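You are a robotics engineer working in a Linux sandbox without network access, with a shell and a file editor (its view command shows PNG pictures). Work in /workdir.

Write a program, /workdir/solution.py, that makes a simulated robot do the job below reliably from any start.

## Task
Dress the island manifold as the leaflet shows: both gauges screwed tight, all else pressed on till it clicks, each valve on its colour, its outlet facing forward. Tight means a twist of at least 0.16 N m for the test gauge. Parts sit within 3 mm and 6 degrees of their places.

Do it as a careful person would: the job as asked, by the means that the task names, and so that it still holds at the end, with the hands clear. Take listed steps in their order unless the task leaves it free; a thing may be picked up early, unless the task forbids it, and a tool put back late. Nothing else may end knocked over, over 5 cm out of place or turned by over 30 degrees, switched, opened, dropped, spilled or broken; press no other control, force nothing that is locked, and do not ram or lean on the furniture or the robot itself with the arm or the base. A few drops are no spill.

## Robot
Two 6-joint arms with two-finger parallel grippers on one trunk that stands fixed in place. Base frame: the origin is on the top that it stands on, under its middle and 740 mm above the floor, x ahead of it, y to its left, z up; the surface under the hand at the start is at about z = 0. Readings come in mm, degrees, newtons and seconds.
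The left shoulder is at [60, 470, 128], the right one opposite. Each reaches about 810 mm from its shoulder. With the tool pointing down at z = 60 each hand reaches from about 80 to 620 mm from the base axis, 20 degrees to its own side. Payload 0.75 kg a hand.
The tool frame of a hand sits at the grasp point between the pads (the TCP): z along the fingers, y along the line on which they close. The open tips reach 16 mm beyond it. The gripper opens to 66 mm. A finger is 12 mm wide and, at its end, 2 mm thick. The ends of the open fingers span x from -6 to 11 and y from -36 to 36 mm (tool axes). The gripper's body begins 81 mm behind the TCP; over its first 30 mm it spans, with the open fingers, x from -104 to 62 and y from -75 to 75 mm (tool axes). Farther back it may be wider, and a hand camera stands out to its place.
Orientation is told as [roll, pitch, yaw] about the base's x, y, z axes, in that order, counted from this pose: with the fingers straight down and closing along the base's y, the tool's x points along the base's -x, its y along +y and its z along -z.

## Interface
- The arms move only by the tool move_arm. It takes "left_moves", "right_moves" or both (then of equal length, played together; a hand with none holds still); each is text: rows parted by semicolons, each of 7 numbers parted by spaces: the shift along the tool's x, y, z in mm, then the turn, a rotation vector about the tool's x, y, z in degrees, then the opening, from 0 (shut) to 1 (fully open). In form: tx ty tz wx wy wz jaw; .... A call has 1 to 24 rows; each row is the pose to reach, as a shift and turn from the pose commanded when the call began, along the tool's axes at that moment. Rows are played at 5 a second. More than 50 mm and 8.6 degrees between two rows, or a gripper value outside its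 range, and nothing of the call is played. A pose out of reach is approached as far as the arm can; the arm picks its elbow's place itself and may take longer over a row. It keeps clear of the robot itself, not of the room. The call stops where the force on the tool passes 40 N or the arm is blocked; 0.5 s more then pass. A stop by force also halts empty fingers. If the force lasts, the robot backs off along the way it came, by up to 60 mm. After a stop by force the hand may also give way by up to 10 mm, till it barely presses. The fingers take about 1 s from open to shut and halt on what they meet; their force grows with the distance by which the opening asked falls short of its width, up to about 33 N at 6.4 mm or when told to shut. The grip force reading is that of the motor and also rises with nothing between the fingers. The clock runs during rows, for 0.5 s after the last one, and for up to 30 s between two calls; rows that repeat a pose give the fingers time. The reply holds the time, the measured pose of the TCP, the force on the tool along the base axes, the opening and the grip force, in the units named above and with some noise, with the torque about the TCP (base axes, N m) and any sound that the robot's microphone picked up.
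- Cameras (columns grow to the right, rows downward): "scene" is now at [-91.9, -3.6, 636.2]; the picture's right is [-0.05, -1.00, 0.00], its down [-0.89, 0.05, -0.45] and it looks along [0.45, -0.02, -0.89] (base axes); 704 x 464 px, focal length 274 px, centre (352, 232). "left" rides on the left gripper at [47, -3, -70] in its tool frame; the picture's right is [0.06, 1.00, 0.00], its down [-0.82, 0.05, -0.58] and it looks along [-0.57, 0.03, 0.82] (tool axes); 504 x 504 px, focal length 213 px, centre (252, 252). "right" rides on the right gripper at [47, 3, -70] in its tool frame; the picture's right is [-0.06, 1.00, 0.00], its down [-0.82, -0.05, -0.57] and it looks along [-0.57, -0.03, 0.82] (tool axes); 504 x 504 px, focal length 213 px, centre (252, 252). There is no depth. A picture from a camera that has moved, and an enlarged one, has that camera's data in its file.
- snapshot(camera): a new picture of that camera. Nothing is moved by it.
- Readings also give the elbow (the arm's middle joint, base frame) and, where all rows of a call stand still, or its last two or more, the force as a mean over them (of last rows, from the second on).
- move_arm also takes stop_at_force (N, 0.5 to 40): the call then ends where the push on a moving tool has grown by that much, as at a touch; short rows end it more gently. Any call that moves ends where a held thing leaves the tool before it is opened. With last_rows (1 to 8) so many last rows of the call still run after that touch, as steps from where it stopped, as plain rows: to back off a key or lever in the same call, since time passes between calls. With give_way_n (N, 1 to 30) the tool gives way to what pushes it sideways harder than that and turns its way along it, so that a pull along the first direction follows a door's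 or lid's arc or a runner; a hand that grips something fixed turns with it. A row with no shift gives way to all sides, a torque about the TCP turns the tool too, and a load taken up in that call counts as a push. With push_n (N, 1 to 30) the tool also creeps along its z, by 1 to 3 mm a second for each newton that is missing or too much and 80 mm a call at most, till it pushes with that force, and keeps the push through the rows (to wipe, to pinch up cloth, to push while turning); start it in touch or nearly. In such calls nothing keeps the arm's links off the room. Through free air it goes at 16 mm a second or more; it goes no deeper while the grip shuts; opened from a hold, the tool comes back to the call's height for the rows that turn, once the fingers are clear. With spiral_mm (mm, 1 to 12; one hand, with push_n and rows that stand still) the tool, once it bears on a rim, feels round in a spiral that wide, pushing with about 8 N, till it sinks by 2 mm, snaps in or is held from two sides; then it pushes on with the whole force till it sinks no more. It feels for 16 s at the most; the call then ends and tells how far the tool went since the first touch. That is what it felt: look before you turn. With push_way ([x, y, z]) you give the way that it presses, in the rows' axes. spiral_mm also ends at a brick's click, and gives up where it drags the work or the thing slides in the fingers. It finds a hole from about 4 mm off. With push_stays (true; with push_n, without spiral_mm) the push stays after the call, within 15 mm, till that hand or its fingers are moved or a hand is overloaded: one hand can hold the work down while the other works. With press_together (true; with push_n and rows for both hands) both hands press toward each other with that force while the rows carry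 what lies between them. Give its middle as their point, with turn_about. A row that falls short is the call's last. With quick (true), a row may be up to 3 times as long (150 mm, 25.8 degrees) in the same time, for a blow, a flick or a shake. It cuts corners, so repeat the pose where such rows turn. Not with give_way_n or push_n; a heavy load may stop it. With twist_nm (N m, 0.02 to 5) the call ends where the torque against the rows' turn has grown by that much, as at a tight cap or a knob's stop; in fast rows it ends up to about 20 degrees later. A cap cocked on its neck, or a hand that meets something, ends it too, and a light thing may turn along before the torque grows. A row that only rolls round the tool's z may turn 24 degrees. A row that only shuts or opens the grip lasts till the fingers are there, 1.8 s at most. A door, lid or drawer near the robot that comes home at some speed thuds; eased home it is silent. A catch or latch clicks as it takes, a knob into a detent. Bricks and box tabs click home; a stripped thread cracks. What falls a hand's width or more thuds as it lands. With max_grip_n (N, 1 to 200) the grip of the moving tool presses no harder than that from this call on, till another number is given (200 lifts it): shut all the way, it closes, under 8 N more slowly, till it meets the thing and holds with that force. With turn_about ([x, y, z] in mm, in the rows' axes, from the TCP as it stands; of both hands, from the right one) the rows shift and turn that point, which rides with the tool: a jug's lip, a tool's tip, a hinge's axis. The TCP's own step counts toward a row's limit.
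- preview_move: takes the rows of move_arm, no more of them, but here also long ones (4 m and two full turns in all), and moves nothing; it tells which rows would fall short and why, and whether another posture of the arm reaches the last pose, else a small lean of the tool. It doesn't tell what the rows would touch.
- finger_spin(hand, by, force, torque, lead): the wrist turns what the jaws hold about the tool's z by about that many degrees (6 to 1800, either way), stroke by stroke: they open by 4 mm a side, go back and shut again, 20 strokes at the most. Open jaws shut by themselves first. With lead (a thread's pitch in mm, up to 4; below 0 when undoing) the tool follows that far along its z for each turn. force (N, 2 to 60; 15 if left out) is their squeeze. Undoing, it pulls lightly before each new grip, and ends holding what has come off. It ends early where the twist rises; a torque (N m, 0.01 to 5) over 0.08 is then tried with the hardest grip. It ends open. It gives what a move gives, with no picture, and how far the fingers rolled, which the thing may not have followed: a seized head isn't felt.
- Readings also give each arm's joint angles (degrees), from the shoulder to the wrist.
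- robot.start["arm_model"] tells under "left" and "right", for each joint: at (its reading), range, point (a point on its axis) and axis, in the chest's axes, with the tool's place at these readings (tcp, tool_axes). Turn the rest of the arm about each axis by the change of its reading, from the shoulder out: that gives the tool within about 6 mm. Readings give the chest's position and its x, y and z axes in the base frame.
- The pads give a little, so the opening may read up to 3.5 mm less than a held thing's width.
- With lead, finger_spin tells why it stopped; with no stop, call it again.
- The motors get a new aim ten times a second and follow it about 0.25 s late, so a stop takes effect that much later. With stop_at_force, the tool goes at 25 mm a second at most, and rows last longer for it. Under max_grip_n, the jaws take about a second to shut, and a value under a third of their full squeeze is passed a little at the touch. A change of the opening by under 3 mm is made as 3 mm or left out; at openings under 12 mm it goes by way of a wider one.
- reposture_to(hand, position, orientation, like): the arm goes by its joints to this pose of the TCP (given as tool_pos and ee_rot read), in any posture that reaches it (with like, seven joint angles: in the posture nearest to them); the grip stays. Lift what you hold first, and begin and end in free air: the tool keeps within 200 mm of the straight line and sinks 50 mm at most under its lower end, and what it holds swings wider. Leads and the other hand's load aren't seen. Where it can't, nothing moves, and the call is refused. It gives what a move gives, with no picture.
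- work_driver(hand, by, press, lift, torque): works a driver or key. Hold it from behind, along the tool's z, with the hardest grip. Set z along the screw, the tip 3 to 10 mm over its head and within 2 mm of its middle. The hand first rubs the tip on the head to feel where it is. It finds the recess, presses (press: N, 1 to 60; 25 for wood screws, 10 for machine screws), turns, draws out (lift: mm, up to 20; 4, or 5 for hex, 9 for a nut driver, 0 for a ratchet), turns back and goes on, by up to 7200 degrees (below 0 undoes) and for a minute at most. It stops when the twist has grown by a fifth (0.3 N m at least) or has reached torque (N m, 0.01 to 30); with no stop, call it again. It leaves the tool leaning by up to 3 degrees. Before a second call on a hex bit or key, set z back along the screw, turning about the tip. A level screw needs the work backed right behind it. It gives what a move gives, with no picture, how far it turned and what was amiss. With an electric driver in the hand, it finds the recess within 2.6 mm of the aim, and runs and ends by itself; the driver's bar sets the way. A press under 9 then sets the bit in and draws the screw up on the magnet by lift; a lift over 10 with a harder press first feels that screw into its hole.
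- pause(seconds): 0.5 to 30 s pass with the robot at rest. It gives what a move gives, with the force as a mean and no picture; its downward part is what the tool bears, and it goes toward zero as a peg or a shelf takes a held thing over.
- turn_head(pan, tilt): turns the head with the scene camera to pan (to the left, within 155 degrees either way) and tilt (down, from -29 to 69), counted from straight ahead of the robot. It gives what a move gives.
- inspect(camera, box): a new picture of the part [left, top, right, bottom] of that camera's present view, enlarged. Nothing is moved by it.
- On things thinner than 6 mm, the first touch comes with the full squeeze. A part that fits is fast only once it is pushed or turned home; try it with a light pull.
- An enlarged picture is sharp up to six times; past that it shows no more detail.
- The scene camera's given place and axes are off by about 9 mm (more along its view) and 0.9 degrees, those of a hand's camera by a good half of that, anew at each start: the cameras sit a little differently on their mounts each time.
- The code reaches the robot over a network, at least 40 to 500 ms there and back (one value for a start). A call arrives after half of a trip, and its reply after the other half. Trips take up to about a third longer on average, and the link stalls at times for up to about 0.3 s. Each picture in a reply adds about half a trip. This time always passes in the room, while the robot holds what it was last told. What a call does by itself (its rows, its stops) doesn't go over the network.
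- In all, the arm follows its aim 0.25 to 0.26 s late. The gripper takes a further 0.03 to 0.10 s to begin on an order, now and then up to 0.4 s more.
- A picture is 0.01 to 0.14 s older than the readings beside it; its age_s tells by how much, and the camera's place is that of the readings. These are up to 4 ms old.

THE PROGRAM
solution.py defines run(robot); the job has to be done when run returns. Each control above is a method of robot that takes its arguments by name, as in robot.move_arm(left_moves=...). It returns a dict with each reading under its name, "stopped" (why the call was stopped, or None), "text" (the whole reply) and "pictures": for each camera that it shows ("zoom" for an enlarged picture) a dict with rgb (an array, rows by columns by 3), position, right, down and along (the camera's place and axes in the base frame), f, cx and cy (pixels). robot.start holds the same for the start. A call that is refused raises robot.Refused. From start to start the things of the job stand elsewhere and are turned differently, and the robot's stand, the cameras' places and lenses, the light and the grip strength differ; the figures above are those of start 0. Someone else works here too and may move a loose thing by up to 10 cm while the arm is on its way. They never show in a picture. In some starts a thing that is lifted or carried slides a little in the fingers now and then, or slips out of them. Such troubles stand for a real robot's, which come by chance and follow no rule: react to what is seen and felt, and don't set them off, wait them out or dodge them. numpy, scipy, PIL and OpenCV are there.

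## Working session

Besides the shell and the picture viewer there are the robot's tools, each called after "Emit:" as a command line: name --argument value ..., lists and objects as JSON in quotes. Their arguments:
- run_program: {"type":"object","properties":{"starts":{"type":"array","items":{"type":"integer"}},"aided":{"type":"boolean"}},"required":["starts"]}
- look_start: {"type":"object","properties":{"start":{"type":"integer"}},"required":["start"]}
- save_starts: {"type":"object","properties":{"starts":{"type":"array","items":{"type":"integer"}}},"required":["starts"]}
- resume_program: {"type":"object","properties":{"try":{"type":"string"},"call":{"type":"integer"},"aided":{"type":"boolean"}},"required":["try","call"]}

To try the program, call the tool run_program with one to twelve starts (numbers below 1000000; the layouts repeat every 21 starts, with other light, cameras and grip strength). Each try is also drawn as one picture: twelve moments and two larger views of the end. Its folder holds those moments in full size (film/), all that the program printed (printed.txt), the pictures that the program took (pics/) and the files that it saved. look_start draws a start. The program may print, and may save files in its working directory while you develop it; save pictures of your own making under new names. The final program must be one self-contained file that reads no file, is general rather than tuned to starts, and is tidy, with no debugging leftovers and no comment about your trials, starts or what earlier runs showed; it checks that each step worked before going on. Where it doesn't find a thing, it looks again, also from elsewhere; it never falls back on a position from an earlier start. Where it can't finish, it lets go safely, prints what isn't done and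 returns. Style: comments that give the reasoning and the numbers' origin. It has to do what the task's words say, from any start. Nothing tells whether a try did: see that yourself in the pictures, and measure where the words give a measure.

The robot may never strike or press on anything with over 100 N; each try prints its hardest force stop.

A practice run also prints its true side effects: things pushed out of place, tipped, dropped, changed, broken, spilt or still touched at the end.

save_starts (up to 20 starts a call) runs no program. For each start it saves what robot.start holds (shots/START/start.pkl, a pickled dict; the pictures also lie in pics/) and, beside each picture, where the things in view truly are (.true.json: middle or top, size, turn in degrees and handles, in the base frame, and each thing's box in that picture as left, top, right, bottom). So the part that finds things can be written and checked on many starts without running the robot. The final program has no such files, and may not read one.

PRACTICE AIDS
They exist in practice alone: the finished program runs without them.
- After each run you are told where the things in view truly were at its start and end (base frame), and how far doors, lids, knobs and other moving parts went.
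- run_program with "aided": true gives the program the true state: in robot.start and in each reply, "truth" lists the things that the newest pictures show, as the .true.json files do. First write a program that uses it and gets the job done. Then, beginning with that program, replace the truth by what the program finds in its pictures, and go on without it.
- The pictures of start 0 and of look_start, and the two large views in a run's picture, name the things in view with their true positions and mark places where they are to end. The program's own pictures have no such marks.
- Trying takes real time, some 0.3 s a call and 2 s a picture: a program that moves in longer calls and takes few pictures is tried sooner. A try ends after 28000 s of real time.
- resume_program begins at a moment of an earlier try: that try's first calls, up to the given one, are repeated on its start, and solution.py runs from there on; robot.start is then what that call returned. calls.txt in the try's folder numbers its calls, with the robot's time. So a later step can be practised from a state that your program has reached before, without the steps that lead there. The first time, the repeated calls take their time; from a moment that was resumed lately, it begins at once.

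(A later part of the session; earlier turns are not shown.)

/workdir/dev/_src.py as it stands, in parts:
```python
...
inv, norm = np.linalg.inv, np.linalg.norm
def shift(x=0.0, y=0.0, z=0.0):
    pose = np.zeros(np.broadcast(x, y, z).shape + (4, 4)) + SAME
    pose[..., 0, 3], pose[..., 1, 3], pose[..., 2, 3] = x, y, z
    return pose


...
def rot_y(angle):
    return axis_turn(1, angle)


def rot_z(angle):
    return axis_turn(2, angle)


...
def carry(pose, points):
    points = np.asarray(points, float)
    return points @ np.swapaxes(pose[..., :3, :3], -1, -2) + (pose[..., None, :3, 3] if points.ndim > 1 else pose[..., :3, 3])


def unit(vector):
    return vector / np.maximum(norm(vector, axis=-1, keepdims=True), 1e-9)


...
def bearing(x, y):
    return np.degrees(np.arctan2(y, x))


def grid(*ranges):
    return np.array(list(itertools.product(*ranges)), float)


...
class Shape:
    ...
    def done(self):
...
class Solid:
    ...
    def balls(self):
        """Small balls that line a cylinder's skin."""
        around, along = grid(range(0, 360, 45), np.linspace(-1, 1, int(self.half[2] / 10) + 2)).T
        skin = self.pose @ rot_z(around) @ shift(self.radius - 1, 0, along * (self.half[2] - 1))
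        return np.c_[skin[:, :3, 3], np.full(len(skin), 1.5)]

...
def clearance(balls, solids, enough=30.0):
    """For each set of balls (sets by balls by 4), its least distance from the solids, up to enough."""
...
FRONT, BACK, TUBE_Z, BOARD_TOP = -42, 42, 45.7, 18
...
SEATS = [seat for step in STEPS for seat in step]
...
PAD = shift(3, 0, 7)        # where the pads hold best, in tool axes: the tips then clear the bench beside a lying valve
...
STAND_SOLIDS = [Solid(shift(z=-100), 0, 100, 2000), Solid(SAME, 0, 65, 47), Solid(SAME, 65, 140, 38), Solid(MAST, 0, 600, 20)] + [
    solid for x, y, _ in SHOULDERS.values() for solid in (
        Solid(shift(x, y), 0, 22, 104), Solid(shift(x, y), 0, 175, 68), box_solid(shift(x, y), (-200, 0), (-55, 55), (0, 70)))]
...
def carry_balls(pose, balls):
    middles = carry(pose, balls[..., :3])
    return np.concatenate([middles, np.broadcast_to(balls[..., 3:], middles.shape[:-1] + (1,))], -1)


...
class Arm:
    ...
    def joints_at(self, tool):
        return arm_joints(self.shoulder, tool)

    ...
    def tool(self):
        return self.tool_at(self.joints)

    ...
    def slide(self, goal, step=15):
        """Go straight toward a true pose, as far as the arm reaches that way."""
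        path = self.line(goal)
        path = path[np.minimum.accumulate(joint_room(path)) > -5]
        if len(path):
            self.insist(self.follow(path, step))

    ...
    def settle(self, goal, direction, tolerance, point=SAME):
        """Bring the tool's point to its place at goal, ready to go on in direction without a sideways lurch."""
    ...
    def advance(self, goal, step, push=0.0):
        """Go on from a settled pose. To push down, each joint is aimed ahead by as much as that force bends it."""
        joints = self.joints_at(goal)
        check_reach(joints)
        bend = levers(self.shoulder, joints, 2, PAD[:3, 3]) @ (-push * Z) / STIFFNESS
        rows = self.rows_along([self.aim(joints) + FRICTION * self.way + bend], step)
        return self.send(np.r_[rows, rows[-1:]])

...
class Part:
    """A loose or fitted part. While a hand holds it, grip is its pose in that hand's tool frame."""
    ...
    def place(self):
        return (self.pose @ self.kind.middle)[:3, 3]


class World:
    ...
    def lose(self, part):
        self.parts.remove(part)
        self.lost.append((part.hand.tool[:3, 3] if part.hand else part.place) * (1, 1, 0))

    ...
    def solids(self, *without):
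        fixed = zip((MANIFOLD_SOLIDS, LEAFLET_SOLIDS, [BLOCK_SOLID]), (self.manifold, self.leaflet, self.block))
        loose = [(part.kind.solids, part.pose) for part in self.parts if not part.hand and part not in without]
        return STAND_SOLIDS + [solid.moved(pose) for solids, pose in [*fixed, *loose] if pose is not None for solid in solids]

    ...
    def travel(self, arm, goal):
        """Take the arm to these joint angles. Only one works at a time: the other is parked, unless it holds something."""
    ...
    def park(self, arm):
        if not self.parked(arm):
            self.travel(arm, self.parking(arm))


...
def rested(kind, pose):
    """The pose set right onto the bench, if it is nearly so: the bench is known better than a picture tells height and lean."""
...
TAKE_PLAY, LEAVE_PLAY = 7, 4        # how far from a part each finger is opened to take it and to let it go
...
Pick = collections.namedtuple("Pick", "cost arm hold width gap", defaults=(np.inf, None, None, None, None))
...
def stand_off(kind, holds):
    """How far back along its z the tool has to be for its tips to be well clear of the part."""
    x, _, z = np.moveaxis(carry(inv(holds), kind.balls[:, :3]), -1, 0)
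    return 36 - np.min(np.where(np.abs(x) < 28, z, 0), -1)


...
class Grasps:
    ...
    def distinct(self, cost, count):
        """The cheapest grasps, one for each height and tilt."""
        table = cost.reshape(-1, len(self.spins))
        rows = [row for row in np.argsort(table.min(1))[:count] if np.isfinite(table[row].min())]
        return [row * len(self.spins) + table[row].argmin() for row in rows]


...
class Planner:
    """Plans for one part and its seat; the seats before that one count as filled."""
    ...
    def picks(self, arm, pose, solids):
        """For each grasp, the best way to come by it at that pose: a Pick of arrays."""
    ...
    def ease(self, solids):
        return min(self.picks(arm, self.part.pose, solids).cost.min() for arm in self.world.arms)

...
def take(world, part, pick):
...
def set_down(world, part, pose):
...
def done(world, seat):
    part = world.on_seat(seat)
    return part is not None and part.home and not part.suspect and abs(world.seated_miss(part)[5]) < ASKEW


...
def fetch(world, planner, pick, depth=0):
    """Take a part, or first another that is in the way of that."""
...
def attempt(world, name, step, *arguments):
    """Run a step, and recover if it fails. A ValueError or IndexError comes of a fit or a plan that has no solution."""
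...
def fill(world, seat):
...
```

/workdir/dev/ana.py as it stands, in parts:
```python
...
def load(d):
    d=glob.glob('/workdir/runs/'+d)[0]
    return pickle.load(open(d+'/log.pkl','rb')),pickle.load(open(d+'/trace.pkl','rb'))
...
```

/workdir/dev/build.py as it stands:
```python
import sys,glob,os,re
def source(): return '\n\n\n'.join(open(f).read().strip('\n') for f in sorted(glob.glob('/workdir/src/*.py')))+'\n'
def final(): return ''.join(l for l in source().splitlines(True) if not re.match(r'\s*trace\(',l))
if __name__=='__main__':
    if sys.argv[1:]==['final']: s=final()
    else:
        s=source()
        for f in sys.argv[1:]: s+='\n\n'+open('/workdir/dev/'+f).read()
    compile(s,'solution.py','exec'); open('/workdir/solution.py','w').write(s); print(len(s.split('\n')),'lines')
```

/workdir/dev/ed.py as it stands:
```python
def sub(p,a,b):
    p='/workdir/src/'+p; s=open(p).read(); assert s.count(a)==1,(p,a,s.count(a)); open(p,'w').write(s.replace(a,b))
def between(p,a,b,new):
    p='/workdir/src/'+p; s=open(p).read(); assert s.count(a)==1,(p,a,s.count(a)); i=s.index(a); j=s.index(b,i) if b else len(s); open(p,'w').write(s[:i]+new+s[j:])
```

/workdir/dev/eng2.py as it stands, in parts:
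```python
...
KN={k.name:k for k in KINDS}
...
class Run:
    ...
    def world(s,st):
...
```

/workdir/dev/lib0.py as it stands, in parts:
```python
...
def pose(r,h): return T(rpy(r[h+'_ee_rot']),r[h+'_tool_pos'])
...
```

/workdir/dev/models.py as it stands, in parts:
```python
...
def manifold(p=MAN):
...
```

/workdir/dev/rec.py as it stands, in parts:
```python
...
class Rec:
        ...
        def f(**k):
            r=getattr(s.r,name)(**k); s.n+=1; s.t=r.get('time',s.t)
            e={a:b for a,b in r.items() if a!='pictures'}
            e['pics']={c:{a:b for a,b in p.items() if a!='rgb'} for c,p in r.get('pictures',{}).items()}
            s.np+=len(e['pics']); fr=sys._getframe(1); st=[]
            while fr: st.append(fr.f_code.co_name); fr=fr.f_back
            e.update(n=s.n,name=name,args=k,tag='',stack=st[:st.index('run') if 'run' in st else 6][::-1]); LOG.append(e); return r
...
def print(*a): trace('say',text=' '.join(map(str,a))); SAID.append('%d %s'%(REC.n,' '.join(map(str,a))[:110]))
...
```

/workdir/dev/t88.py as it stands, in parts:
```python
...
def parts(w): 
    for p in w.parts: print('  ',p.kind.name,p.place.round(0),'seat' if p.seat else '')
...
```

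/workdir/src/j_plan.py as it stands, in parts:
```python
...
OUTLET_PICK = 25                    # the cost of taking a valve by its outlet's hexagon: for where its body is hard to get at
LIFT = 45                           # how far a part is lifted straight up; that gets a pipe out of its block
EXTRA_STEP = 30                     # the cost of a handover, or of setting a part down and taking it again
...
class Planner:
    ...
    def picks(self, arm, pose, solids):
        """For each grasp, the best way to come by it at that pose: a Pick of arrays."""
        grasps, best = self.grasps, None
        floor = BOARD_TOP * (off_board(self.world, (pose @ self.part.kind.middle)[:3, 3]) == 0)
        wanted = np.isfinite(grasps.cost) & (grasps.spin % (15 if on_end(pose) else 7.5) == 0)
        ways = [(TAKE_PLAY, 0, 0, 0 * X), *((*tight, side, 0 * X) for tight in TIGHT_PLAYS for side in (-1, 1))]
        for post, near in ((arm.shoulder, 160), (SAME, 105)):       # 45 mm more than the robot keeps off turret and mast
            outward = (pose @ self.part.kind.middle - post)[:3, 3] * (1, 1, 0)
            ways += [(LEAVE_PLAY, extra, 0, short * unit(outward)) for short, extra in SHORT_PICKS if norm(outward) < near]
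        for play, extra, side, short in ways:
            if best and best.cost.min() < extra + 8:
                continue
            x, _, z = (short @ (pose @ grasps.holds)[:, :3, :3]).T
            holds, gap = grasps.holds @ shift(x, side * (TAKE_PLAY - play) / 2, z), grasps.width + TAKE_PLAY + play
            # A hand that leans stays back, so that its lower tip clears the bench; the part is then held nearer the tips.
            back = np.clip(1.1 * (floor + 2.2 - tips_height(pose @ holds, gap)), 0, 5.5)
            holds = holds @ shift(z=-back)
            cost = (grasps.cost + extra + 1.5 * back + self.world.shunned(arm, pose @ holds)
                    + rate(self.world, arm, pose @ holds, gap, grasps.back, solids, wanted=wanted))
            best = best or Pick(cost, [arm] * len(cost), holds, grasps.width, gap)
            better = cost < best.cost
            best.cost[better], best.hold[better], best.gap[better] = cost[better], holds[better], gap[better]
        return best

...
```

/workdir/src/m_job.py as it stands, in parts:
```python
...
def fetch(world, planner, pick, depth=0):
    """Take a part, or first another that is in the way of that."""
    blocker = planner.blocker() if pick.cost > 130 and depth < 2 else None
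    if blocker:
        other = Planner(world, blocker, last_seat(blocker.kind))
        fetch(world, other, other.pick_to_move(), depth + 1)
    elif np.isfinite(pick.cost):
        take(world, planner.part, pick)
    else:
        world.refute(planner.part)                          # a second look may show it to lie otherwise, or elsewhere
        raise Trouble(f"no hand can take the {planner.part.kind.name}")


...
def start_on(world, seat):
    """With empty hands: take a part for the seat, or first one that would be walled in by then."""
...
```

```bash
cd /workdir/dev; export OMP_NUM_THREADS=1 OPENBLAS_NUM_THREADS=1; grep -n "doubts\|phantoms" ../src/*.py; cat > t128.py <<'E'
from eng2 import *
import ana
L,T=ana.load('050_start126')
rng=np.random.default_rng(1)
_rate=rate; STRICT=[True]
def rate(world,arm,tools,gap,back,solids,strict=True,wanted=True,ample=-1): return _rate(world,arm,tools,gap,back,solids,strict and STRICT[0],wanted,ample)
import eng2; eng2.rate=rate
def case(w,kind,where):
    while 1:
        rest=kind.rests[rng.integers(2)] if 'pipe' not in kind.name else kind.rests[1]
        yaw=rot_z(rng.uniform(0,360))
        if where=='board': pose=w.manifold@shift(rng.uniform(-85,85),rng.uniform(-195,195),BOARD_TOP)@yaw@rest
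        elif where=='rim': pose=w.manifold@shift(rng.uniform(-130,130),rng.uniform(-240,240),0)@yaw@rest
        elif where=='mast': pose=rot_z(rng.uniform(-100,100))@shift(rng.uniform(55,100))@yaw@rest
        elif where=='turret': s=rng.choice([-1,1]); pose=shift(60,470*s)@rot_z(-s*rng.uniform(-30,120))@shift(rng.uniform(110,160))@yaw@rest
        elif where=='leaflet': pose=w.leaflet@shift(rng.uniform(-60,0),rng.uniform(-200,200))@yaw@rest
        sol=w.solids()[1:]
        if where=='board': sol=[s for s in sol if not np.allclose(s.half[:2],(89,200))]
        c=clearance(carry_balls(pose[None],kind.balls),sol)[0]
        if c>-2 and (where=='board' or c<4): return pose
for name in sys.argv[1:]:
    kind=KN[name]; seat=[s for s in SEATS if s.kind is kind][-1]
    t=[t for t in T if t['tag']=='move' and t['seat']==seat.name][0]
    R=Run.__new__(Run); w=R.world(t['state']); w.parts=[p for p in w.parts if p.seat]; w.failed=[]
    for where in ('board','rim','mast','turret','leaflet'):
        out=[]
        for i in range(16):
            part=Part(kind,case(w,kind,where)); w.parts.append(part); P=Planner(w,part,seat)
            STRICT[0]=True; a=P.ease(P.solids); STRICT[0]=False; b=a if np.isfinite(a) else P.ease(P.solids)
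            out.append((a,b)); w.parts.pop()
        print(name,where,np.isfinite(out).sum(0),'of 16',flush=True)
E
(python3 t128.py "white valve" arrester gauge > /tmp/a.txt &  python3 t128.py "red handwheel" cap "blue pipe" > /tmp/b.txt; wait); cat /tmp/a.txt /tmp/b.txt
```

```text
../src/g_world.py:55:        self.phantoms = []                                  # kinds and places of sightings that a close look didn't bear out
../src/g_world.py:87:        self.phantoms.append((part.kind, part.place))
../src/g_world.py:90:    def doubts(self, kind, place):
../src/g_world.py:92:        return sum(other is kind and norm(place - there) < 25 for other, there in self.phantoms)
../src/i_find.py:176:            and on_bench(world, place) and not (behind > 0 and abs(aside) < 215) and world.doubts(kind, place) < 2)
../src/k_handle.py:15:            if shows > 400 and speaks < 0 and not world.doubts(other.kind, other.place):    # found there again, it stays
../src/m_job.py:113:            world.phantoms = []                             # the next search may believe what this one would not
white valve board [10 11] of 16
white valve rim [16 16] of 16
white valve mast [14 16] of 16
white valve turret [15 16] of 16
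white valve leaflet [16 16] of 16
arrester board [15 15] of 16
arrester rim [15 16] of 16
arrester mast [15 16] of 16
arrester turret [13 16] of 16
arrester leaflet [16 16] of 16
gauge board [16 16] of 16
gauge rim [16 16] of 16
gauge mast [15 16] of 16
gauge turret [13 16] of 16
gauge leaflet [16 16] of 16
red handwheel board [9 9] of 16
red handwheel rim [14 15] of 16
red handwheel mast [16 16] of 16
red handwheel turret [16 16] of 16
red handwheel leaflet [16 16] of 16
cap board [11 13] of 16
cap rim [16 16] of 16
cap mast [11 14] of 16
cap turret [12 15] of 16
cap leaflet [15 16] of 16
blue pipe board [10 11] of 16
blue pipe rim [15 16] of 16
blue pipe mast [13 15] of 16
blue pipe turret [15 16] of 16
blue pipe leaflet [15 16] of 16
```

```bash
cd /workdir/dev; export OMP_NUM_THREADS=1 OPENBLAS_NUM_THREADS=1; python3 - <<'E'
from ed import *
sub('j_plan.py','''        for play, extra, side, short in ways:
            if best''','''        for strict, (play, extra, side, short) in itertools.product((True, False), ways):
            extra += 0 if strict else LAST_RESORT
            if best''')
sub('j_plan.py','''gap, grasps.back, solids, wanted=wanted))''','''gap, grasps.back, solids, strict, wanted))''')
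sub('j_plan.py','''LIFT = 45 ''','''LAST_RESORT = 130                   # the cost of a pick without any margin; rather than that, a neighbour is moved away
LIFT = 45 ''')
sub('m_job.py','pick.cost > 130 and','pick.cost > LAST_RESORT and')
E
sed -n 1,20p ../src/j_plan.py; cat > t129.py <<'E'
# compare the first plan of recorded moves under the present source with what was chosen then
from eng2 import *
import ana
for run in sys.argv[1:]:
    L,T=ana.load(run); t0=time.process_time(); same=0
    ev=[t for t in T if t['tag'] in('move','do')]
    for a,b in zip(ev,ev[1:]):
        if a['tag']=='move' and b['tag']=='do' and b['what']=='take' and a['n']==b['n']:
            w=Run.__new__(Run).world(a['state']); seat=[s for s in SEATS if s.name==a['seat']][0]; got=[]
            import eng2; eng2.take=lambda world,part,pick: got.append((part,pick))
            try: start_on(w,seat)
            except Trouble as e: print(run,a['n'],e); continue
            part,pick=got[0]; old=b['args'][0]
            if pick.arm.name==old['arm'] and np.allclose(pick.hold,old['hold'],atol=1e-3): same+=1
            else: print(run,a['n'],b['kind'],b['place'].round(),old['arm'],'%.0f'%old['cost'],(old['hold']@PAD)[:3,3],'->',part.kind.name,pick.arm.name,'%.0f'%pick.cost,(pick.hold@PAD)[:3,3])
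    print(run,'same',same,'cpu %.0f'%(time.process_time()-t0),flush=True)
E
(python3 t129.py 050_start122 050_start125 050_start126 050_start127 050_start128 050_start129 > /tmp/a.txt 2>&1 &  python3 t129.py 050_start130 050_start131 050_start132 050_start133 050_start134 050_start135 > /tmp/b.txt 2>&1; wait); cat /tmp/a.txt /tmp/b.txt
```

```text
# --------------------------------------------------------------------------------------------------
# Planning: which hand takes a part, how, and by what way it gets to its seat. A part goes there
# directly, or from hand to hand, or it is first set down where it can be taken better.
# Choices are rated in one measure of cost; an easy pick or fit costs about 5, an impossible one inf.
# --------------------------------------------------------------------------------------------------

TAKE_PLAY, LEAVE_PLAY = 7, 4        # how far from a part each finger is opened to take it and to let it go
# In a tight place one finger goes down closer to the part, or even wedges it aside: that finger's play, and the cost of it.
TIGHT_PLAYS = ((3, 8), (-1.5, 30))
# Beside its turret or the mast a hand stops short of a part's middle and takes it with the very tips: by how much, and the cost.
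SHORT_PICKS = ((3.5, 10), (7, 30), (10, 60))
OUTLET_PICK = 25                    # the cost of taking a valve by its outlet's hexagon: for where its body is hard to get at
LAST_RESORT = 130                   # the cost of a pick without any margin; rather than that, a neighbour is moved away
LIFT = 45                           # how far a part is lifted straight up; that gets a pipe out of its block
EXTRA_STEP = 30                     # the cost of a handover, or of setting a part down and taking it again
STUCK = 300                         # costs above this stand for places from which no way to the seat is known yet

# hold: the tool's pose in the part's frame; width: the part's between the pads; gap: the opening on the way in.
Pick = collections.namedtuple("Pick", "cost arm hold width gap", defaults=(np.inf, None, None, None, None))

050_start122 same 19 cpu 18
050_start125 same 25 cpu 26
050_start126 same 19 cpu 12
050_start127 same 20 cpu 15
050_start128 same 19 cpu 19
050_start129 same 21 cpu 14
050_start130 same 21 cpu 26
050_start131 same 25 cpu 15
050_start132 same 23 cpu 18
050_start133 same 20 cpu 17
050_start134 same 22 cpu 16
050_start135 same 21 cpu 16
```

```bash
cd /workdir; cd dev; cat > xm.py <<'E'

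def to_mast(w,seat):
    rng=np.random.default_rng(int(abs(w.manifold[0,3])*1000))
    kind=seat.kind
    for _ in range(4):
        if any(p.hand for p in w.parts): break
        Ps=[Planner(w,p,seat) for p in w.loose if p.kind is kind]
        ch=[]
        for P in Ps:
            for arm in w.arms:
                k=P.picks(arm,P.part.pose,P.solids)
                ch+=[(Pick(*(f[i] for f in k)),P) for i in P.grasps.distinct(k.cost,3)]
        pick,P=min(ch,key=lambda c:c[0].cost); take(w,P.part,pick)
    part=[p for p in w.parts if p.hand][0]; arm=part.hand; hold=inv(part.grip)
    rest=rested(kind,shift(z=-LIFT)@arm.tool@part.grip); rest=shift(*-(rest@kind.middle)[:2,3])@rest
    b,yaw=grid(range(-60,61,15),range(0,360,15)).T
    for r in range(70,170,3):
        poses=rot_z(b)@shift(r)@rot_z(yaw)@rest
        c=rate(w,arm,poses@hold,part.width+2*LEAVE_PLAY,stand_off(kind,hold),w.solids(),True)
        c[clearance(carry_balls(poses,kind.balls),w.solids()[1:])<3]=np.inf
        if np.isfinite(c).sum()>1: break
    set_down(w,part,poses[c.argmin()])
    gap=clearance(carry_balls(part.pose[None],kind.balls),STAND_SOLIDS[1:2],100.)[0]
    out=unit(part.place*(1,1,0)); far=max((carry(part.pose,kind.balls[:,:3])@out))
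    th=bearing(out[0],out[1]); want=rng.choice([0,2,4])
    arm.jaw=0
    opts=[rot_z(th)@shift(far+12,0,5)@rot_y(-t)@rot_z(s)@rot_y(180)@shift(z=-16) for t in(20,30) for s in(0,90,180,270)]
    for o in opts:
        end=shift(*(-(10+gap-want)*out))@o
        if np.isfinite(rate(w,arm,np.array([o,end]),0,40,w.solids(part),False)).all(): break
    else: print('no push',kind.name,gap); w.lose(part); return
    w.travel(arm,arm.joints_at(shift(z=45)@o)); arm.settle(shift(z=10)@o,-Z,1); arm.advance(o,4); arm.slide(end,3); arm.slide(o,5); arm.slide(shift(z=50)@o)
    print('pushed',kind.name,part.place.round(),round(gap),want); w.lose(part)
    for a in w.arms: w.park(a)
_so=start_on
def start_on(w,seat):
    P=min((Planner(w,p,seat) for p in w.loose if p.kind is seat.kind),key=lambda P:norm(P.part.place))
    print('gap',P.part.kind.name,P.part.place.round(),clearance(carry_balls(P.part.pose[None],P.part.kind.balls),STAND_SOLIDS[1:2],100.)[0].round())
    fetch(w,P,P.pick())
def dress(w):
    for seat in (SEATS[4],SEATS[5],SEATS[9],SEATS[14]):
        attempt(w,'to mast',to_mast,seat)
        fill(w,seat)
def wind_up(w):
    for arm in w.arms: attempt(w,'park',clear_away,arm)
    print([bool(done(w,SEATS[i])) for i in (4,5,9,14)])
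E
python3 build.py rec.py xm.py
```

```text
2783 lines
```

Emit:
run_program --starts '[126,133,138,141]'

```text
start 126: the program ran to its end; ended at 484 s after 298 calls; force stops 0; side effects: none; picture: runs/053_start126/film.png
truly, at the start (base frame, mm): red banded valve middle [196.0, 140.0, 12.0], turned 121.0 degrees; red handwheel middle [361.0, -358.0, 10.0], turned 97.0 degrees; yellow banded valve middle [199.0, 319.0, 12.0], turned 101.0 degrees; red handwheel middle [200.0, -311.0, 10.0], turned -168.0 degrees; blue banded valve middle [565.0, 450.0, 12.0], turned -124.0 degrees; blue handwheel middle [435.0, -336.0, 10.0], turned 113.0 degrees; green banded valve middle [335.0, 238.0, 12.0], turned -119.0 degrees; blue handwheel middle [235.0, -384.0, 10.0], turned 101.0 degrees; white banded valve middle [448.0, 152.0, 12.0], turned 79.0 degrees; blue handwheel middle [123.0, -93.0, 10.0], turned 165.0 degrees; test gauge middle [496.0, -447.0, 25.0], turned -107.0 degrees; water hammer arrester middle [275.0, 421.0, 13.0], turned 43.0 degrees; red supply pipe middle [507.0, 348.0, 61.0], turned -105.0 degrees; test gauge middle [301.0, -214.0, 25.0], turned -82.0 degrees; water hammer arrester middle [450.0, -202.0, 13.0], turned -105.0 degrees; blue supply pipe middle [493.0, 294.0, 61.0], turned -105.0 degrees
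truly, at the end (base frame, mm): red banded valve middle [196.0, 140.0, 12.0], turned 121.0 degrees; red handwheel middle [361.0, -358.0, 10.0], turned 97.0 degrees; yellow banded valve middle [199.0, 319.0, 12.0], turned 101.0 degrees; red handwheel middle [200.0, -311.0, 10.0], turned -168.0 degrees; blue banded valve middle [271.0, -25.0, 98.0], turned -90.0 degrees; blue handwheel middle [278.0, -25.0, 128.0], turned 0.0 degrees; green banded valve middle [335.0, 238.0, 12.0], turned -119.0 degrees; blue handwheel middle [235.0, -384.0, 10.0], turned 101.0 degrees; white banded valve middle [448.0, 152.0, 12.0], turned 79.0 degrees; blue handwheel middle [123.0, -93.0, 10.0], turned 165.0 degrees; test gauge middle [496.0, -447.0, 25.0], turned -107.0 degrees; water hammer arrester middle [362.0, 35.0, 113.0], turned -121.0 degrees; red supply pipe middle [507.0, 348.0, 61.0], turned -105.0 degrees; test gauge middle [301.0, -214.0, 25.0], turned -82.0 degrees; water hammer arrester middle [450.0, -202.0, 13.0], turned -105.0 degrees; blue supply pipe middle [493.0, 294.0, 61.0], turned -105.0 degrees
133 gap arrester [ 47. -76.  12.] 2.0
143 gap arrester [ 47. -78.  12.] 4.0
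190 to mast: a pose is out of reach
262 no push blue handwheel 27.547410955806882
263 gap blue handwheel [ 88. -24.  10.] 28.0
298 [True, True, True, True]
calls 298 pics 95 sim 484 cpu 51 real 398

start 133: the program ran to its end; ended at 554 s after 312 calls; force stops 0; side effects: none; picture: runs/053_start133/film.png
truly, at the start (base frame, mm): red banded valve middle [275.0, 244.0, 12.0], turned 60.0 degrees; red handwheel middle [407.0, -471.0, 10.0], turned 29.0 degrees; yellow banded valve middle [145.0, 67.0, 12.0], turned -95.0 degrees; red handwheel middle [487.0, -206.0, 10.0], turned -112.0 degrees; blue banded valve middle [38.0, 249.0, 12.0], turned -27.0 degrees; blue handwheel middle [308.0, -441.0, 10.0], turned 148.0 degrees; green banded valve middle [223.0, 505.0, 12.0], turned -110.0 degrees; blue handwheel middle [428.0, -186.0, 10.0], turned -9.0 degrees; white banded valve middle [558.0, 369.0, 12.0], turned 81.0 degrees; blue handwheel middle [390.0, -363.0, 10.0], turned -119.0 degrees; test gauge middle [78.0, -96.0, 25.0], turned 32.0 degrees; water hammer arrester middle [400.0, 153.0, 13.0], turned 132.0 degrees; red supply pipe middle [384.0, 306.0, 61.0], turned -70.0 degrees; test gauge middle [395.0, -90.0, 25.0], turned 62.0 degrees; water hammer arrester middle [334.0, -291.0, 13.0], turned -88.0 degrees; blue supply pipe middle [403.0, 253.0, 61.0], turned -70.0 degrees
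truly, at the end (base frame, mm): red banded valve middle [275.0, 244.0, 12.0], turned 60.0 degrees; red handwheel middle [407.0, -471.0, 10.0], turned 29.0 degrees; yellow banded valve middle [145.0, 67.0, 12.0], turned -95.0 degrees; red handwheel middle [487.0, -206.0, 10.0], turned -112.0 degrees; blue banded valve middle [221.0, -25.0, 98.0], turned -89.0 degrees; blue handwheel middle [308.0, -441.0, 10.0], turned 148.0 degrees; green banded valve middle [223.0, 505.0, 12.0], turned -110.0 degrees; blue handwheel middle [428.0, -186.0, 10.0], turned -9.0 degrees; white banded valve middle [558.0, 369.0, 12.0], turned 81.0 degrees; blue handwheel middle [228.0, -25.0, 128.0], turned 137.0 degrees; test gauge middle [78.0, -98.0, 25.0], turned 32.0 degrees; water hammer arrester middle [312.0, 35.0, 113.0], turned 106.0 degrees; red supply pipe middle [384.0, 306.0, 61.0], turned -70.0 degrees; test gauge middle [395.0, -90.0, 25.0], turned 62.0 degrees; water hammer arrester middle [427.0, -258.0, 12.0], turned -89.0 degrees; blue supply pipe middle [403.0, 253.0, 61.0], turned -70.0 degrees
126 gap arrester [403. 153.  12.] 100.0
196 no push blue valve 31.434576288200972
197 gap blue valve [75. 75. 12.] 31.0
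269 no push blue handwheel 32.59071245521643
270 gap blue handwheel [ 94. -25.  10.] 33.0
312 [True, True, True, True]
calls 312 pics 105 sim 554 cpu 57 real 448

start 138: the program ran to its end; ended at 623 s after 303 calls; force stops 0; side effects: none; picture: runs/053_start138/film.png
truly, at the start (base frame, mm): red banded valve middle [502.0, 466.0, 12.0], turned -91.0 degrees; red handwheel middle [452.0, -115.0, 10.0], turned -44.0 degrees; yellow banded valve middle [434.0, -36.0, 12.0], turned 120.0 degrees; red handwheel middle [208.0, 137.0, 10.0], turned -3.0 degrees; blue banded valve middle [255.0, 432.0, 12.0], turned 164.0 degrees; blue handwheel middle [224.0, -332.0, 10.0], turned -110.0 degrees; green banded valve middle [513.0, 335.0, 12.0], turned -33.0 degrees; blue handwheel middle [118.0, -328.0, 10.0], turned 53.0 degrees; white banded valve middle [259.0, 281.0, 12.0], turned -154.0 degrees; blue handwheel middle [403.0, -331.0, 10.0], turned -108.0 degrees; test gauge middle [528.0, -345.0, 25.0], turned 158.0 degrees; water hammer arrester middle [52.0, 225.0, 13.0], turned 71.0 degrees; red supply pipe middle [385.0, 394.0, 61.0], turned -82.0 degrees; test gauge middle [397.0, -219.0, 25.0], turned 108.0 degrees; water hammer arrester middle [312.0, -251.0, 13.0], turned 63.0 degrees; blue supply pipe middle [392.0, 338.0, 61.0], turned -82.0 degrees
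truly, at the end (base frame, mm): red banded valve middle [502.0, 466.0, 12.0], turned -91.0 degrees; red handwheel middle [452.0, -115.0, 10.0], turned -44.0 degrees; yellow banded valve middle [434.0, -36.0, 12.0], turned 120.0 degrees; red handwheel middle [208.0, 137.0, 10.0], turned -3.0 degrees; blue banded valve middle [271.0, -25.0, 98.0], turned -89.0 degrees; blue handwheel middle [224.0, -332.0, 10.0], turned -110.0 degrees; green banded valve middle [513.0, 335.0, 12.0], turned -33.0 degrees; blue handwheel middle [118.0, -328.0, 10.0], turned 53.0 degrees; white banded valve middle [259.0, 281.0, 12.0], turned -154.0 degrees; blue handwheel middle [278.0, -24.0, 128.0], turned -94.0 degrees; test gauge middle [528.0, -345.0, 25.0], turned 158.0 degrees; water hammer arrester middle [362.0, 35.0, 113.0], turned -68.0 degrees; red supply pipe middle [385.0, 394.0, 61.0], turned -82.0 degrees; test gauge middle [397.0, -219.0, 25.0], turned 108.0 degrees; water hammer arrester middle [312.0, -251.0, 13.0], turned 63.0 degrees; blue supply pipe middle [392.0, 338.0, 61.0], turned -82.0 degrees
120 gap arrester [ 49. -88.  12.] 17.0
176 no push blue valve 3.4992253503428046
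177 gap blue valve [ 73. -21.  12.] 4.0
260 no push blue handwheel 100.0
261 gap blue handwheel [  85. -147.   10.] 100.0
303 [True, True, True, True]
calls 303 pics 98 sim 623 cpu 53 real 476

start 141: the program ran to its end; ended at 533 s after 334 calls; force stops 0; side effects: none; picture: runs/053_start141/film.png
truly, at the start (base frame, mm): red banded valve middle [384.0, 462.0, 12.0], turned 133.0 degrees; red handwheel middle [551.0, -348.0, 10.0], turned -178.0 degrees; yellow banded valve middle [201.0, 131.0, 12.0], turned 20.0 degrees; red handwheel middle [168.0, 41.0, 10.0], turned -49.0 degrees; blue banded valve middle [497.0, 335.0, 12.0], turned 88.0 degrees; blue handwheel middle [388.0, -327.0, 10.0], turned 28.0 degrees; green banded valve middle [119.0, 317.0, 12.0], turned 132.0 degrees; blue handwheel middle [288.0, -306.0, 10.0], turned 175.0 degrees; white banded valve middle [308.0, 385.0, 12.0], turned -15.0 degrees; blue handwheel middle [207.0, -214.0, 10.0], turned -119.0 degrees; test gauge middle [424.0, -236.0, 25.0], turned 79.0 degrees; water hammer arrester middle [288.0, 265.0, 13.0], turned 140.0 degrees; red supply pipe middle [394.0, 315.0, 61.0], turned -90.0 degrees; test gauge middle [256.0, -479.0, 25.0], turned 4.0 degrees; water hammer arrester middle [146.0, -336.0, 13.0], turned -23.0 degrees; blue supply pipe middle [394.0, 259.0, 61.0], turned -90.0 degrees
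truly, at the end (base frame, mm): red banded valve middle [384.0, 462.0, 12.0], turned 133.0 degrees; red handwheel middle [551.0, -348.0, 10.0], turned -178.0 degrees; yellow banded valve middle [201.0, 131.0, 12.0], turned 20.0 degrees; red handwheel middle [168.0, 41.0, 10.0], turned -49.0 degrees; blue banded valve middle [271.0, -25.0, 98.0], turned -90.0 degrees; blue handwheel middle [278.0, -25.0, 128.0], turned -62.0 degrees; green banded valve middle [119.0, 317.0, 12.0], turned 132.0 degrees; blue handwheel middle [288.0, -306.0, 10.0], turned 175.0 degrees; white banded valve middle [308.0, 385.0, 12.0], turned -15.0 degrees; blue handwheel middle [207.0, -214.0, 10.0], turned -119.0 degrees; test gauge middle [424.0, -236.0, 25.0], turned 79.0 degrees; water hammer arrester middle [362.0, 35.0, 113.0], turned -147.0 degrees; red supply pipe middle [394.0, 315.0, 61.0], turned -90.0 degrees; test gauge middle [256.0, -479.0, 25.0], turned 4.0 degrees; water hammer arrester middle [146.0, -336.0, 13.0], turned -23.0 degrees; blue supply pipe middle [394.0, 259.0, 61.0], turned -90.0 degrees
128 gap arrester [ 53. -95.  12.] 28.0
190 no push blue valve 16.99523527290704
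191 gap blue valve [44. 78. 12.] 17.0
271 no push blue handwheel 30.455810319916935
272 gap blue handwheel [81. 48. 10.] 30.0
334 [True, True, True, True]
calls 334 pics 107 sim 533 cpu 59 real 446
```

```bash
cd /workdir/dev; for s in 126 133 138 141; do echo == $s; python3 ana.py 053_start$s | cut -c1-130 | grep -v -e fit_part -e set_down; done
```

```text
== 126
47   70 take cap [338, -289, 15] ('right', 4) | calls 9 pics 3 sim 21 cpu 1
66 SAY no push cap 33.95549572795454 | calls 1 pics 1
67 SAY gap cap [47. 83. 15.] 35.0 | calls 0 pics 0
67  113 take cap [47, 83, 15] ('right', 23) | calls 13 pics 3 sim 20 cpu 0
110  177 take arrester [270, 423, 12] ('left', 4) | calls 12 pics 3 sim 20 cpu 1
132 SAY no push arrester 5.852766154821133 | calls 1 pics 1
133 SAY gap arrester [ 47. -76.  12.] 2.0 | calls 0 pics 0
133  223 take arrester [47, -76, 12] ('right', 33) | calls 10 pics 3 sim 20 cpu 1
143 SAY gap arrester [ 47. -78.  12.] 4.0 | calls 0 pics 0
143  243 take arrester [47, -78, 12] ('right', 45) | calls 10 pics 3 sim 17 cpu 1
179  296 take blue valve [563, 460, 12] ('left', 4) | calls 11 pics 3 sim 19 cpu 1
190 SAY to mast: a pose is out of reach | calls 1 pics 0
191  317 hand_over blue valve [562, 461, 12] ('right', 48) | calls 21 pics 5 sim 41 cpu 1
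243  402 take blue handwheel [434, -333, 10] ('right', 3) | calls 11 pics 3 sim 17 cpu 1
262 SAY no push blue handwheel 27.547410955806882 | calls 1 pics 1
263 SAY gap blue handwheel [ 88. -24.  10.] 28.0 | calls 0 pics 0
263  436 take blue handwheel [88, -24, 10] ('right', 16) | calls 9 pics 3 sim 12 cpu 0
298 SAY [True, True, True, True] | calls 0 pics 0
== 133
46   80 take cap [248, -341, 15] ('right', 4) | calls 10 pics 3 sim 27 cpu 1
64 SAY no push cap 35.92307307991645 | calls 1 pics 1
65 SAY gap cap [93. 24. 15.] 35.0 | calls 0 pics 0
65  126 take cap [93, 24, 15] ('right', 17) | calls 11 pics 3 sim 19 cpu 0
104  188 take arrester [337, -291, 12] ('right', 4) | calls 4 pics 1 sim 9 cpu 0
108  197 take arrester [402, 152, 12] ('left', 7) | calls 4 pics 1 sim 8 cpu 0
112  206 take arrester [403, 153, 12] ('left', 8) | calls 2 pics 1 sim 2 cpu 0
114  208 take arrester [403, 153, 12] ('left', 8) | calls 2 pics 1 sim 2 cpu 0
116 SAY to mast: list index out of range | calls 10 pics 7
126 SAY gap arrester [403. 153.  12.] 100.0 | calls 0 pics 0
126  216 take arrester [403, 153, 12] ('left', 52) | calls 9 pics 3 sim 18 cpu 1
135  234 hand_over arrester [402, 153, 12] ('right', 40) | calls 16 pics 4 sim 31 cpu 1
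178  307 take blue valve [33, 248, 12] ('left', 5) | calls 11 pics 3 sim 22 cpu 1
196 SAY no push blue valve 31.434576288200972 | calls 1 pics 1
197 SAY gap blue valve [75. 75. 12.] 31.0 | calls 0 pics 0
197  344 take blue valve [75, 75, 12] ('left', 52) | calls 10 pics 3 sim 17 cpu 1
207  361 hand_over blue valve [75, 75, 12] ('right', 45) | calls 16 pics 5 sim 28 cpu 1
249  435 take blue handwheel [392, -363, 10] ('right', 4) | calls 11 pics 3 sim 22 cpu 1
269 SAY no push blue handwheel 32.59071245521643 | calls 1 pics 1
270 SAY gap blue handwheel [ 94. -25.  10.] 33.0 | calls 0 pics 0
270  478 take blue handwheel [94, -25, 10] ('right', 55) | calls 10 pics 3 sim 19 cpu 1
312 SAY [True, True, True, True] | calls 0 pics 0
== 138
46   81 take cap [298, -336, 15] ('right', 4) | calls 2 pics 1 sim 18 cpu 0
48 SAY to mast: min() iterable argument is empty | calls 9 pics 7
57 SAY gap cap [ 240. -284.   15.] 100.0 | calls 0 pics 0
57  105 take cap [240, -284, 15] ('right', 14) | calls 9 pics 3 sim 20 cpu 0
93  174 take arrester [54, 230, 12] ('left', 4) | calls 12 pics 3 sim 26 cpu 1
119 SAY no push arrester 20.811811295425954 | calls 1 pics 1
120 SAY gap arrester [ 49. -88.  12.] 17.0 | calls 0 pics 0
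120  241 take arrester [49, -88, 12] ('right', 36) | calls 12 pics 3 sim 27 cpu 1
157  311 take blue valve [265, 438, 12] ('left', 5) | calls 11 pics 3 sim 24 cpu 1
176 SAY no push blue valve 3.4992253503428046 | calls 1 pics 1
177 SAY gap blue valve [ 73. -21.  12.] 4.0 | calls 0 pics 0
177  356 take blue valve [73, -21, 12] ('left', 54) | calls 11 pics 3 sim 21 cpu 1
188  377 hand_over blue valve [73, -20, 12] ('right', 45) | calls 23 pics 5 sim 58 cpu 1
240  492 take blue handwheel [406, -327, 10] ('right', 3) | calls 12 pics 3 sim 27 cpu 1
260 SAY no push blue handwheel 100.0 | calls 1 pics 1
261 SAY gap blue handwheel [  85. -147.   10.] 100.0 | calls 0 pics 0
261  538 take blue handwheel [85, -147, 10] ('right', 12) | calls 9 pics 3 sim 18 cpu 1
303 SAY [True, True, True, True] | calls 0 pics 0
== 141
46   64 take cap [162, -154, 15] ('right', 4) | calls 10 pics 3 sim 25 cpu 1
65 SAY no push cap 35.63799577959185 | calls 1 pics 1
66 SAY gap cap [ 92. -24.  15.] 35.0 | calls 0 pics 0
66  107 take cap [92, -24, 15] ('right', 16) | calls 11 pics 3 sim 16 cpu 0
106  162 take arrester [282, 266, 12] ('left', 5) | calls 11 pics 3 sim 18 cpu 1
127 SAY no push arrester 24.15951886492303 | calls 1 pics 1
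128 SAY gap arrester [ 53. -95.  12.] 28.0 | calls 0 pics 0
128  200 take arrester [53, -95, 12] ('right', 26) | calls 13 pics 3 sim 24 cpu 1
167  262 take blue valve [493, 330, 12] ('left', 14) | calls 14 pics 3 sim 26 cpu 1
190 SAY no push blue valve 16.99523527290704 | calls 1 pics 1
191 SAY gap blue valve [44. 78. 12.] 17.0 | calls 0 pics 0
191  307 take blue valve [44, 78, 12] ('left', 56) | calls 13 pics 3 sim 24 cpu 1
204  331 hand_over blue valve [43, 77, 12] ('right', 46) | calls 21 pics 5 sim 38 cpu 1
250  403 take blue handwheel [388, -326, 10] ('right', 4) | calls 12 pics 3 sim 20 cpu 1
271 SAY no push blue handwheel 30.455810319916935 | calls 1 pics 1
272 SAY gap blue handwheel [81. 48. 10.] 30.0 | calls 0 pics 0
272  444 take blue handwheel [81, 48, 10] ('right', 16) | calls 10 pics 3 sim 14 cpu 1
334 SAY [True, True, True, True] | calls 0 pics 0
```

```bash
cd /workdir/dev; sed -i 's/@rot_y(-t)@/@rot_y(t)@/; s/for t in(20,30)/for t in(20,30,40)/; s/shift(far+12,0,5)/shift(far+12,0,6)/; s/        if any(p.hand for p in w.parts): break/        if any(p.hand for p in w.parts): break\n        if w.lost: look_again(w)/' xm.py; python3 build.py rec.py xm.py
```

```text
2784 lines
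```

Emit:
run_program --starts '[126,133,138,141]'

```text
start 126: the program ran to its end; ended at 512 s after 306 calls; force stops 0; side effects: none; picture: runs/054_start126/film.png
truly, at the start (base frame, mm): red banded valve middle [196.0, 140.0, 12.0], turned 121.0 degrees; red handwheel middle [361.0, -358.0, 10.0], turned 97.0 degrees; yellow banded valve middle [199.0, 319.0, 12.0], turned 101.0 degrees; red handwheel middle [200.0, -311.0, 10.0], turned -168.0 degrees; blue banded valve middle [565.0, 450.0, 12.0], turned -124.0 degrees; blue handwheel middle [435.0, -336.0, 10.0], turned 113.0 degrees; green banded valve middle [335.0, 238.0, 12.0], turned -119.0 degrees; blue handwheel middle [235.0, -384.0, 10.0], turned 101.0 degrees; white banded valve middle [448.0, 152.0, 12.0], turned 79.0 degrees; blue handwheel middle [123.0, -93.0, 10.0], turned 165.0 degrees; test gauge middle [496.0, -447.0, 25.0], turned -107.0 degrees; water hammer arrester middle [275.0, 421.0, 13.0], turned 43.0 degrees; red supply pipe middle [507.0, 348.0, 61.0], turned -105.0 degrees; test gauge middle [301.0, -214.0, 25.0], turned -82.0 degrees; water hammer arrester middle [450.0, -202.0, 13.0], turned -105.0 degrees; blue supply pipe middle [493.0, 294.0, 61.0], turned -105.0 degrees
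truly, at the end (base frame, mm): red banded valve middle [196.0, 140.0, 12.0], turned 121.0 degrees; red handwheel middle [361.0, -358.0, 10.0], turned 97.0 degrees; yellow banded valve middle [199.0, 319.0, 12.0], turned 101.0 degrees; red handwheel middle [200.0, -311.0, 10.0], turned -168.0 degrees; blue banded valve middle [271.0, -25.0, 98.0], turned -90.0 degrees; blue handwheel middle [278.0, -24.0, 128.0], turned -60.0 degrees; green banded valve middle [335.0, 238.0, 12.0], turned -119.0 degrees; blue handwheel middle [235.0, -384.0, 10.0], turned 101.0 degrees; white banded valve middle [448.0, 152.0, 12.0], turned 79.0 degrees; blue handwheel middle [123.0, -93.0, 10.0], turned 165.0 degrees; test gauge middle [496.0, -447.0, 25.0], turned -107.0 degrees; water hammer arrester middle [362.0, 35.0, 113.0], turned -146.0 degrees; red supply pipe middle [507.0, 348.0, 61.0], turned -105.0 degrees; test gauge middle [301.0, -214.0, 25.0], turned -82.0 degrees; water hammer arrester middle [450.0, -202.0, 13.0], turned -105.0 degrees; blue supply pipe middle [493.0, 294.0, 61.0], turned -105.0 degrees
125 no push arrester 6.159740255836304
126 gap arrester [ 45. -84.  12.] 11.0
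184 to mast: a pose is out of reach
254 pushed blue handwheel [ 88. -50.  10.] 37 0
264 gap blue handwheel [ 53. -31.  10.] -3.0
306 [True, True, True, True]
calls 306 pics 95 sim 512 cpu 55 real 428

start 133: the program ran to its end; ended at 604 s after 323 calls; force stops 0; side effects: none; picture: runs/054_start133/film.png
truly, at the start (base frame, mm): red banded valve middle [275.0, 244.0, 12.0], turned 60.0 degrees; red handwheel middle [407.0, -471.0, 10.0], turned 29.0 degrees; yellow banded valve middle [145.0, 67.0, 12.0], turned -95.0 degrees; red handwheel middle [487.0, -206.0, 10.0], turned -112.0 degrees; blue banded valve middle [38.0, 249.0, 12.0], turned -27.0 degrees; blue handwheel middle [308.0, -441.0, 10.0], turned 148.0 degrees; green banded valve middle [223.0, 505.0, 12.0], turned -110.0 degrees; blue handwheel middle [428.0, -186.0, 10.0], turned -9.0 degrees; white banded valve middle [558.0, 369.0, 12.0], turned 81.0 degrees; blue handwheel middle [390.0, -363.0, 10.0], turned -119.0 degrees; test gauge middle [78.0, -96.0, 25.0], turned 32.0 degrees; water hammer arrester middle [400.0, 153.0, 13.0], turned 132.0 degrees; red supply pipe middle [384.0, 306.0, 61.0], turned -70.0 degrees; test gauge middle [395.0, -90.0, 25.0], turned 62.0 degrees; water hammer arrester middle [334.0, -291.0, 13.0], turned -88.0 degrees; blue supply pipe middle [403.0, 253.0, 61.0], turned -70.0 degrees
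truly, at the end (base frame, mm): red banded valve middle [275.0, 244.0, 12.0], turned 60.0 degrees; red handwheel middle [407.0, -471.0, 10.0], turned 29.0 degrees; yellow banded valve middle [145.0, 67.0, 12.0], turned -95.0 degrees; red handwheel middle [487.0, -206.0, 10.0], turned -112.0 degrees; blue banded valve middle [221.0, -25.0, 98.0], turned -89.0 degrees; blue handwheel middle [308.0, -441.0, 10.0], turned 148.0 degrees; green banded valve middle [223.0, 505.0, 12.0], turned -110.0 degrees; blue handwheel middle [428.0, -186.0, 10.0], turned -9.0 degrees; white banded valve middle [558.0, 369.0, 12.0], turned 81.0 degrees; blue handwheel middle [228.0, -25.0, 128.0], turned -75.0 degrees; test gauge middle [78.0, -96.0, 25.0], turned 32.0 degrees; water hammer arrester middle [400.0, 153.0, 13.0], turned 132.0 degrees; red supply pipe middle [384.0, 306.0, 61.0], turned -70.0 degrees; test gauge middle [395.0, -90.0, 25.0], turned 62.0 degrees; water hammer arrester middle [312.0, 35.0, 113.0], turned -122.0 degrees; blue supply pipe middle [403.0, 253.0, 61.0], turned -70.0 degrees
122 gap arrester [102. -30.  12.] 23.0
196 pushed blue valve [76. 77. 12.] 33 4
205 gap blue valve [68. 62. 12.] 16.0
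281 no push blue handwheel 33.08111898587943
282 gap blue handwheel [68. 70. 10.] 33.0
323 [True, True, True, True]
calls 323 pics 100 sim 603 cpu 57 real 470

start 138: the program ran to its end; ended at 784 s after 373 calls; force stops 0; side effects: none; picture: runs/054_start138/film.png
truly, at the start (base frame, mm): red banded valve middle [502.0, 466.0, 12.0], turned -91.0 degrees; red handwheel middle [452.0, -115.0, 10.0], turned -44.0 degrees; yellow banded valve middle [434.0, -36.0, 12.0], turned 120.0 degrees; red handwheel middle [208.0, 137.0, 10.0], turned -3.0 degrees; blue banded valve middle [255.0, 432.0, 12.0], turned 164.0 degrees; blue handwheel middle [224.0, -332.0, 10.0], turned -110.0 degrees; green banded valve middle [513.0, 335.0, 12.0], turned -33.0 degrees; blue handwheel middle [118.0, -328.0, 10.0], turned 53.0 degrees; white banded valve middle [259.0, 281.0, 12.0], turned -154.0 degrees; blue handwheel middle [403.0, -331.0, 10.0], turned -108.0 degrees; test gauge middle [528.0, -345.0, 25.0], turned 158.0 degrees; water hammer arrester middle [52.0, 225.0, 13.0], turned 71.0 degrees; red supply pipe middle [385.0, 394.0, 61.0], turned -82.0 degrees; test gauge middle [397.0, -219.0, 25.0], turned 108.0 degrees; water hammer arrester middle [312.0, -251.0, 13.0], turned 63.0 degrees; blue supply pipe middle [392.0, 338.0, 61.0], turned -82.0 degrees
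truly, at the end (base frame, mm): red banded valve middle [502.0, 466.0, 12.0], turned -91.0 degrees; red handwheel middle [452.0, -115.0, 10.0], turned -44.0 degrees; yellow banded valve middle [434.0, -36.0, 12.0], turned 120.0 degrees; red handwheel middle [208.0, 137.0, 10.0], turned -3.0 degrees; blue banded valve middle [271.0, -25.0, 98.0], turned -89.0 degrees; blue handwheel middle [224.0, -332.0, 10.0], turned -110.0 degrees; green banded valve middle [513.0, 335.0, 12.0], turned -33.0 degrees; blue handwheel middle [118.0, -328.0, 10.0], turned 53.0 degrees; white banded valve middle [259.0, 281.0, 12.0], turned -154.0 degrees; blue handwheel middle [278.0, -25.0, 128.0], turned -63.0 degrees; test gauge middle [528.0, -345.0, 25.0], turned 158.0 degrees; water hammer arrester middle [362.0, 35.0, 113.0], turned 173.0 degrees; red supply pipe middle [385.0, 394.0, 61.0], turned -82.0 degrees; test gauge middle [397.0, -219.0, 25.0], turned 108.0 degrees; water hammer arrester middle [312.0, -251.0, 13.0], turned 63.0 degrees; blue supply pipe middle [392.0, 338.0, 61.0], turned -82.0 degrees
158 gap arrester [ 56. -93.  12.] 27.0
231 pushed blue valve [ 73. -20.  12.] 3 4
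239 gap blue valve [ 71. -18.  12.] 1.0
324 no push blue handwheel 48.403246659867605
325 gap blue handwheel [55. 97. 10.] 48.0
373 [True, True, True, True]
calls 373 pics 109 sim 784 cpu 61 real 603

start 141: the program ran to its end; ended at 599 s after 352 calls; force stops 0; side effects: none; picture: runs/054_start141/film.png
truly, at the start (base frame, mm): red banded valve middle [384.0, 462.0, 12.0], turned 133.0 degrees; red handwheel middle [551.0, -348.0, 10.0], turned -178.0 degrees; yellow banded valve middle [201.0, 131.0, 12.0], turned 20.0 degrees; red handwheel middle [168.0, 41.0, 10.0], turned -49.0 degrees; blue banded valve middle [497.0, 335.0, 12.0], turned 88.0 degrees; blue handwheel middle [388.0, -327.0, 10.0], turned 28.0 degrees; green banded valve middle [119.0, 317.0, 12.0], turned 132.0 degrees; blue handwheel middle [288.0, -306.0, 10.0], turned 175.0 degrees; white banded valve middle [308.0, 385.0, 12.0], turned -15.0 degrees; blue handwheel middle [207.0, -214.0, 10.0], turned -119.0 degrees; test gauge middle [424.0, -236.0, 25.0], turned 79.0 degrees; water hammer arrester middle [288.0, 265.0, 13.0], turned 140.0 degrees; red supply pipe middle [394.0, 315.0, 61.0], turned -90.0 degrees; test gauge middle [256.0, -479.0, 25.0], turned 4.0 degrees; water hammer arrester middle [146.0, -336.0, 13.0], turned -23.0 degrees; blue supply pipe middle [394.0, 259.0, 61.0], turned -90.0 degrees
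truly, at the end (base frame, mm): red banded valve middle [384.0, 462.0, 12.0], turned 133.0 degrees; red handwheel middle [551.0, -348.0, 10.0], turned -178.0 degrees; yellow banded valve middle [201.0, 131.0, 12.0], turned 20.0 degrees; red handwheel middle [168.0, 41.0, 10.0], turned -49.0 degrees; blue banded valve middle [271.0, -25.0, 98.0], turned -90.0 degrees; blue handwheel middle [278.0, -25.0, 128.0], turned -130.0 degrees; green banded valve middle [119.0, 317.0, 12.0], turned 132.0 degrees; blue handwheel middle [288.0, -306.0, 10.0], turned 175.0 degrees; white banded valve middle [308.0, 385.0, 12.0], turned -15.0 degrees; blue handwheel middle [207.0, -214.0, 10.0], turned -119.0 degrees; test gauge middle [424.0, -236.0, 25.0], turned 79.0 degrees; water hammer arrester middle [362.0, 35.0, 113.0], turned -149.0 degrees; red supply pipe middle [394.0, 315.0, 61.0], turned -90.0 degrees; test gauge middle [256.0, -479.0, 25.0], turned 4.0 degrees; water hammer arrester middle [146.0, -336.0, 13.0], turned -23.0 degrees; blue supply pipe middle [394.0, 259.0, 61.0], turned -90.0 degrees
238 no push blue valve 7.405243024414865
239 gap blue valve [ 63. -62.  12.] 8.0
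305 pushed blue handwheel [  84. -146.   10.] 100 4
313 gap blue handwheel [ 29. -56.  10.] -1.0
321 front blue handwheel on the blue valve: the right arm was stopped: out of reach
352 [True, True, True, True]
calls 352 pics 107 sim 599 cpu 61 real 487
```

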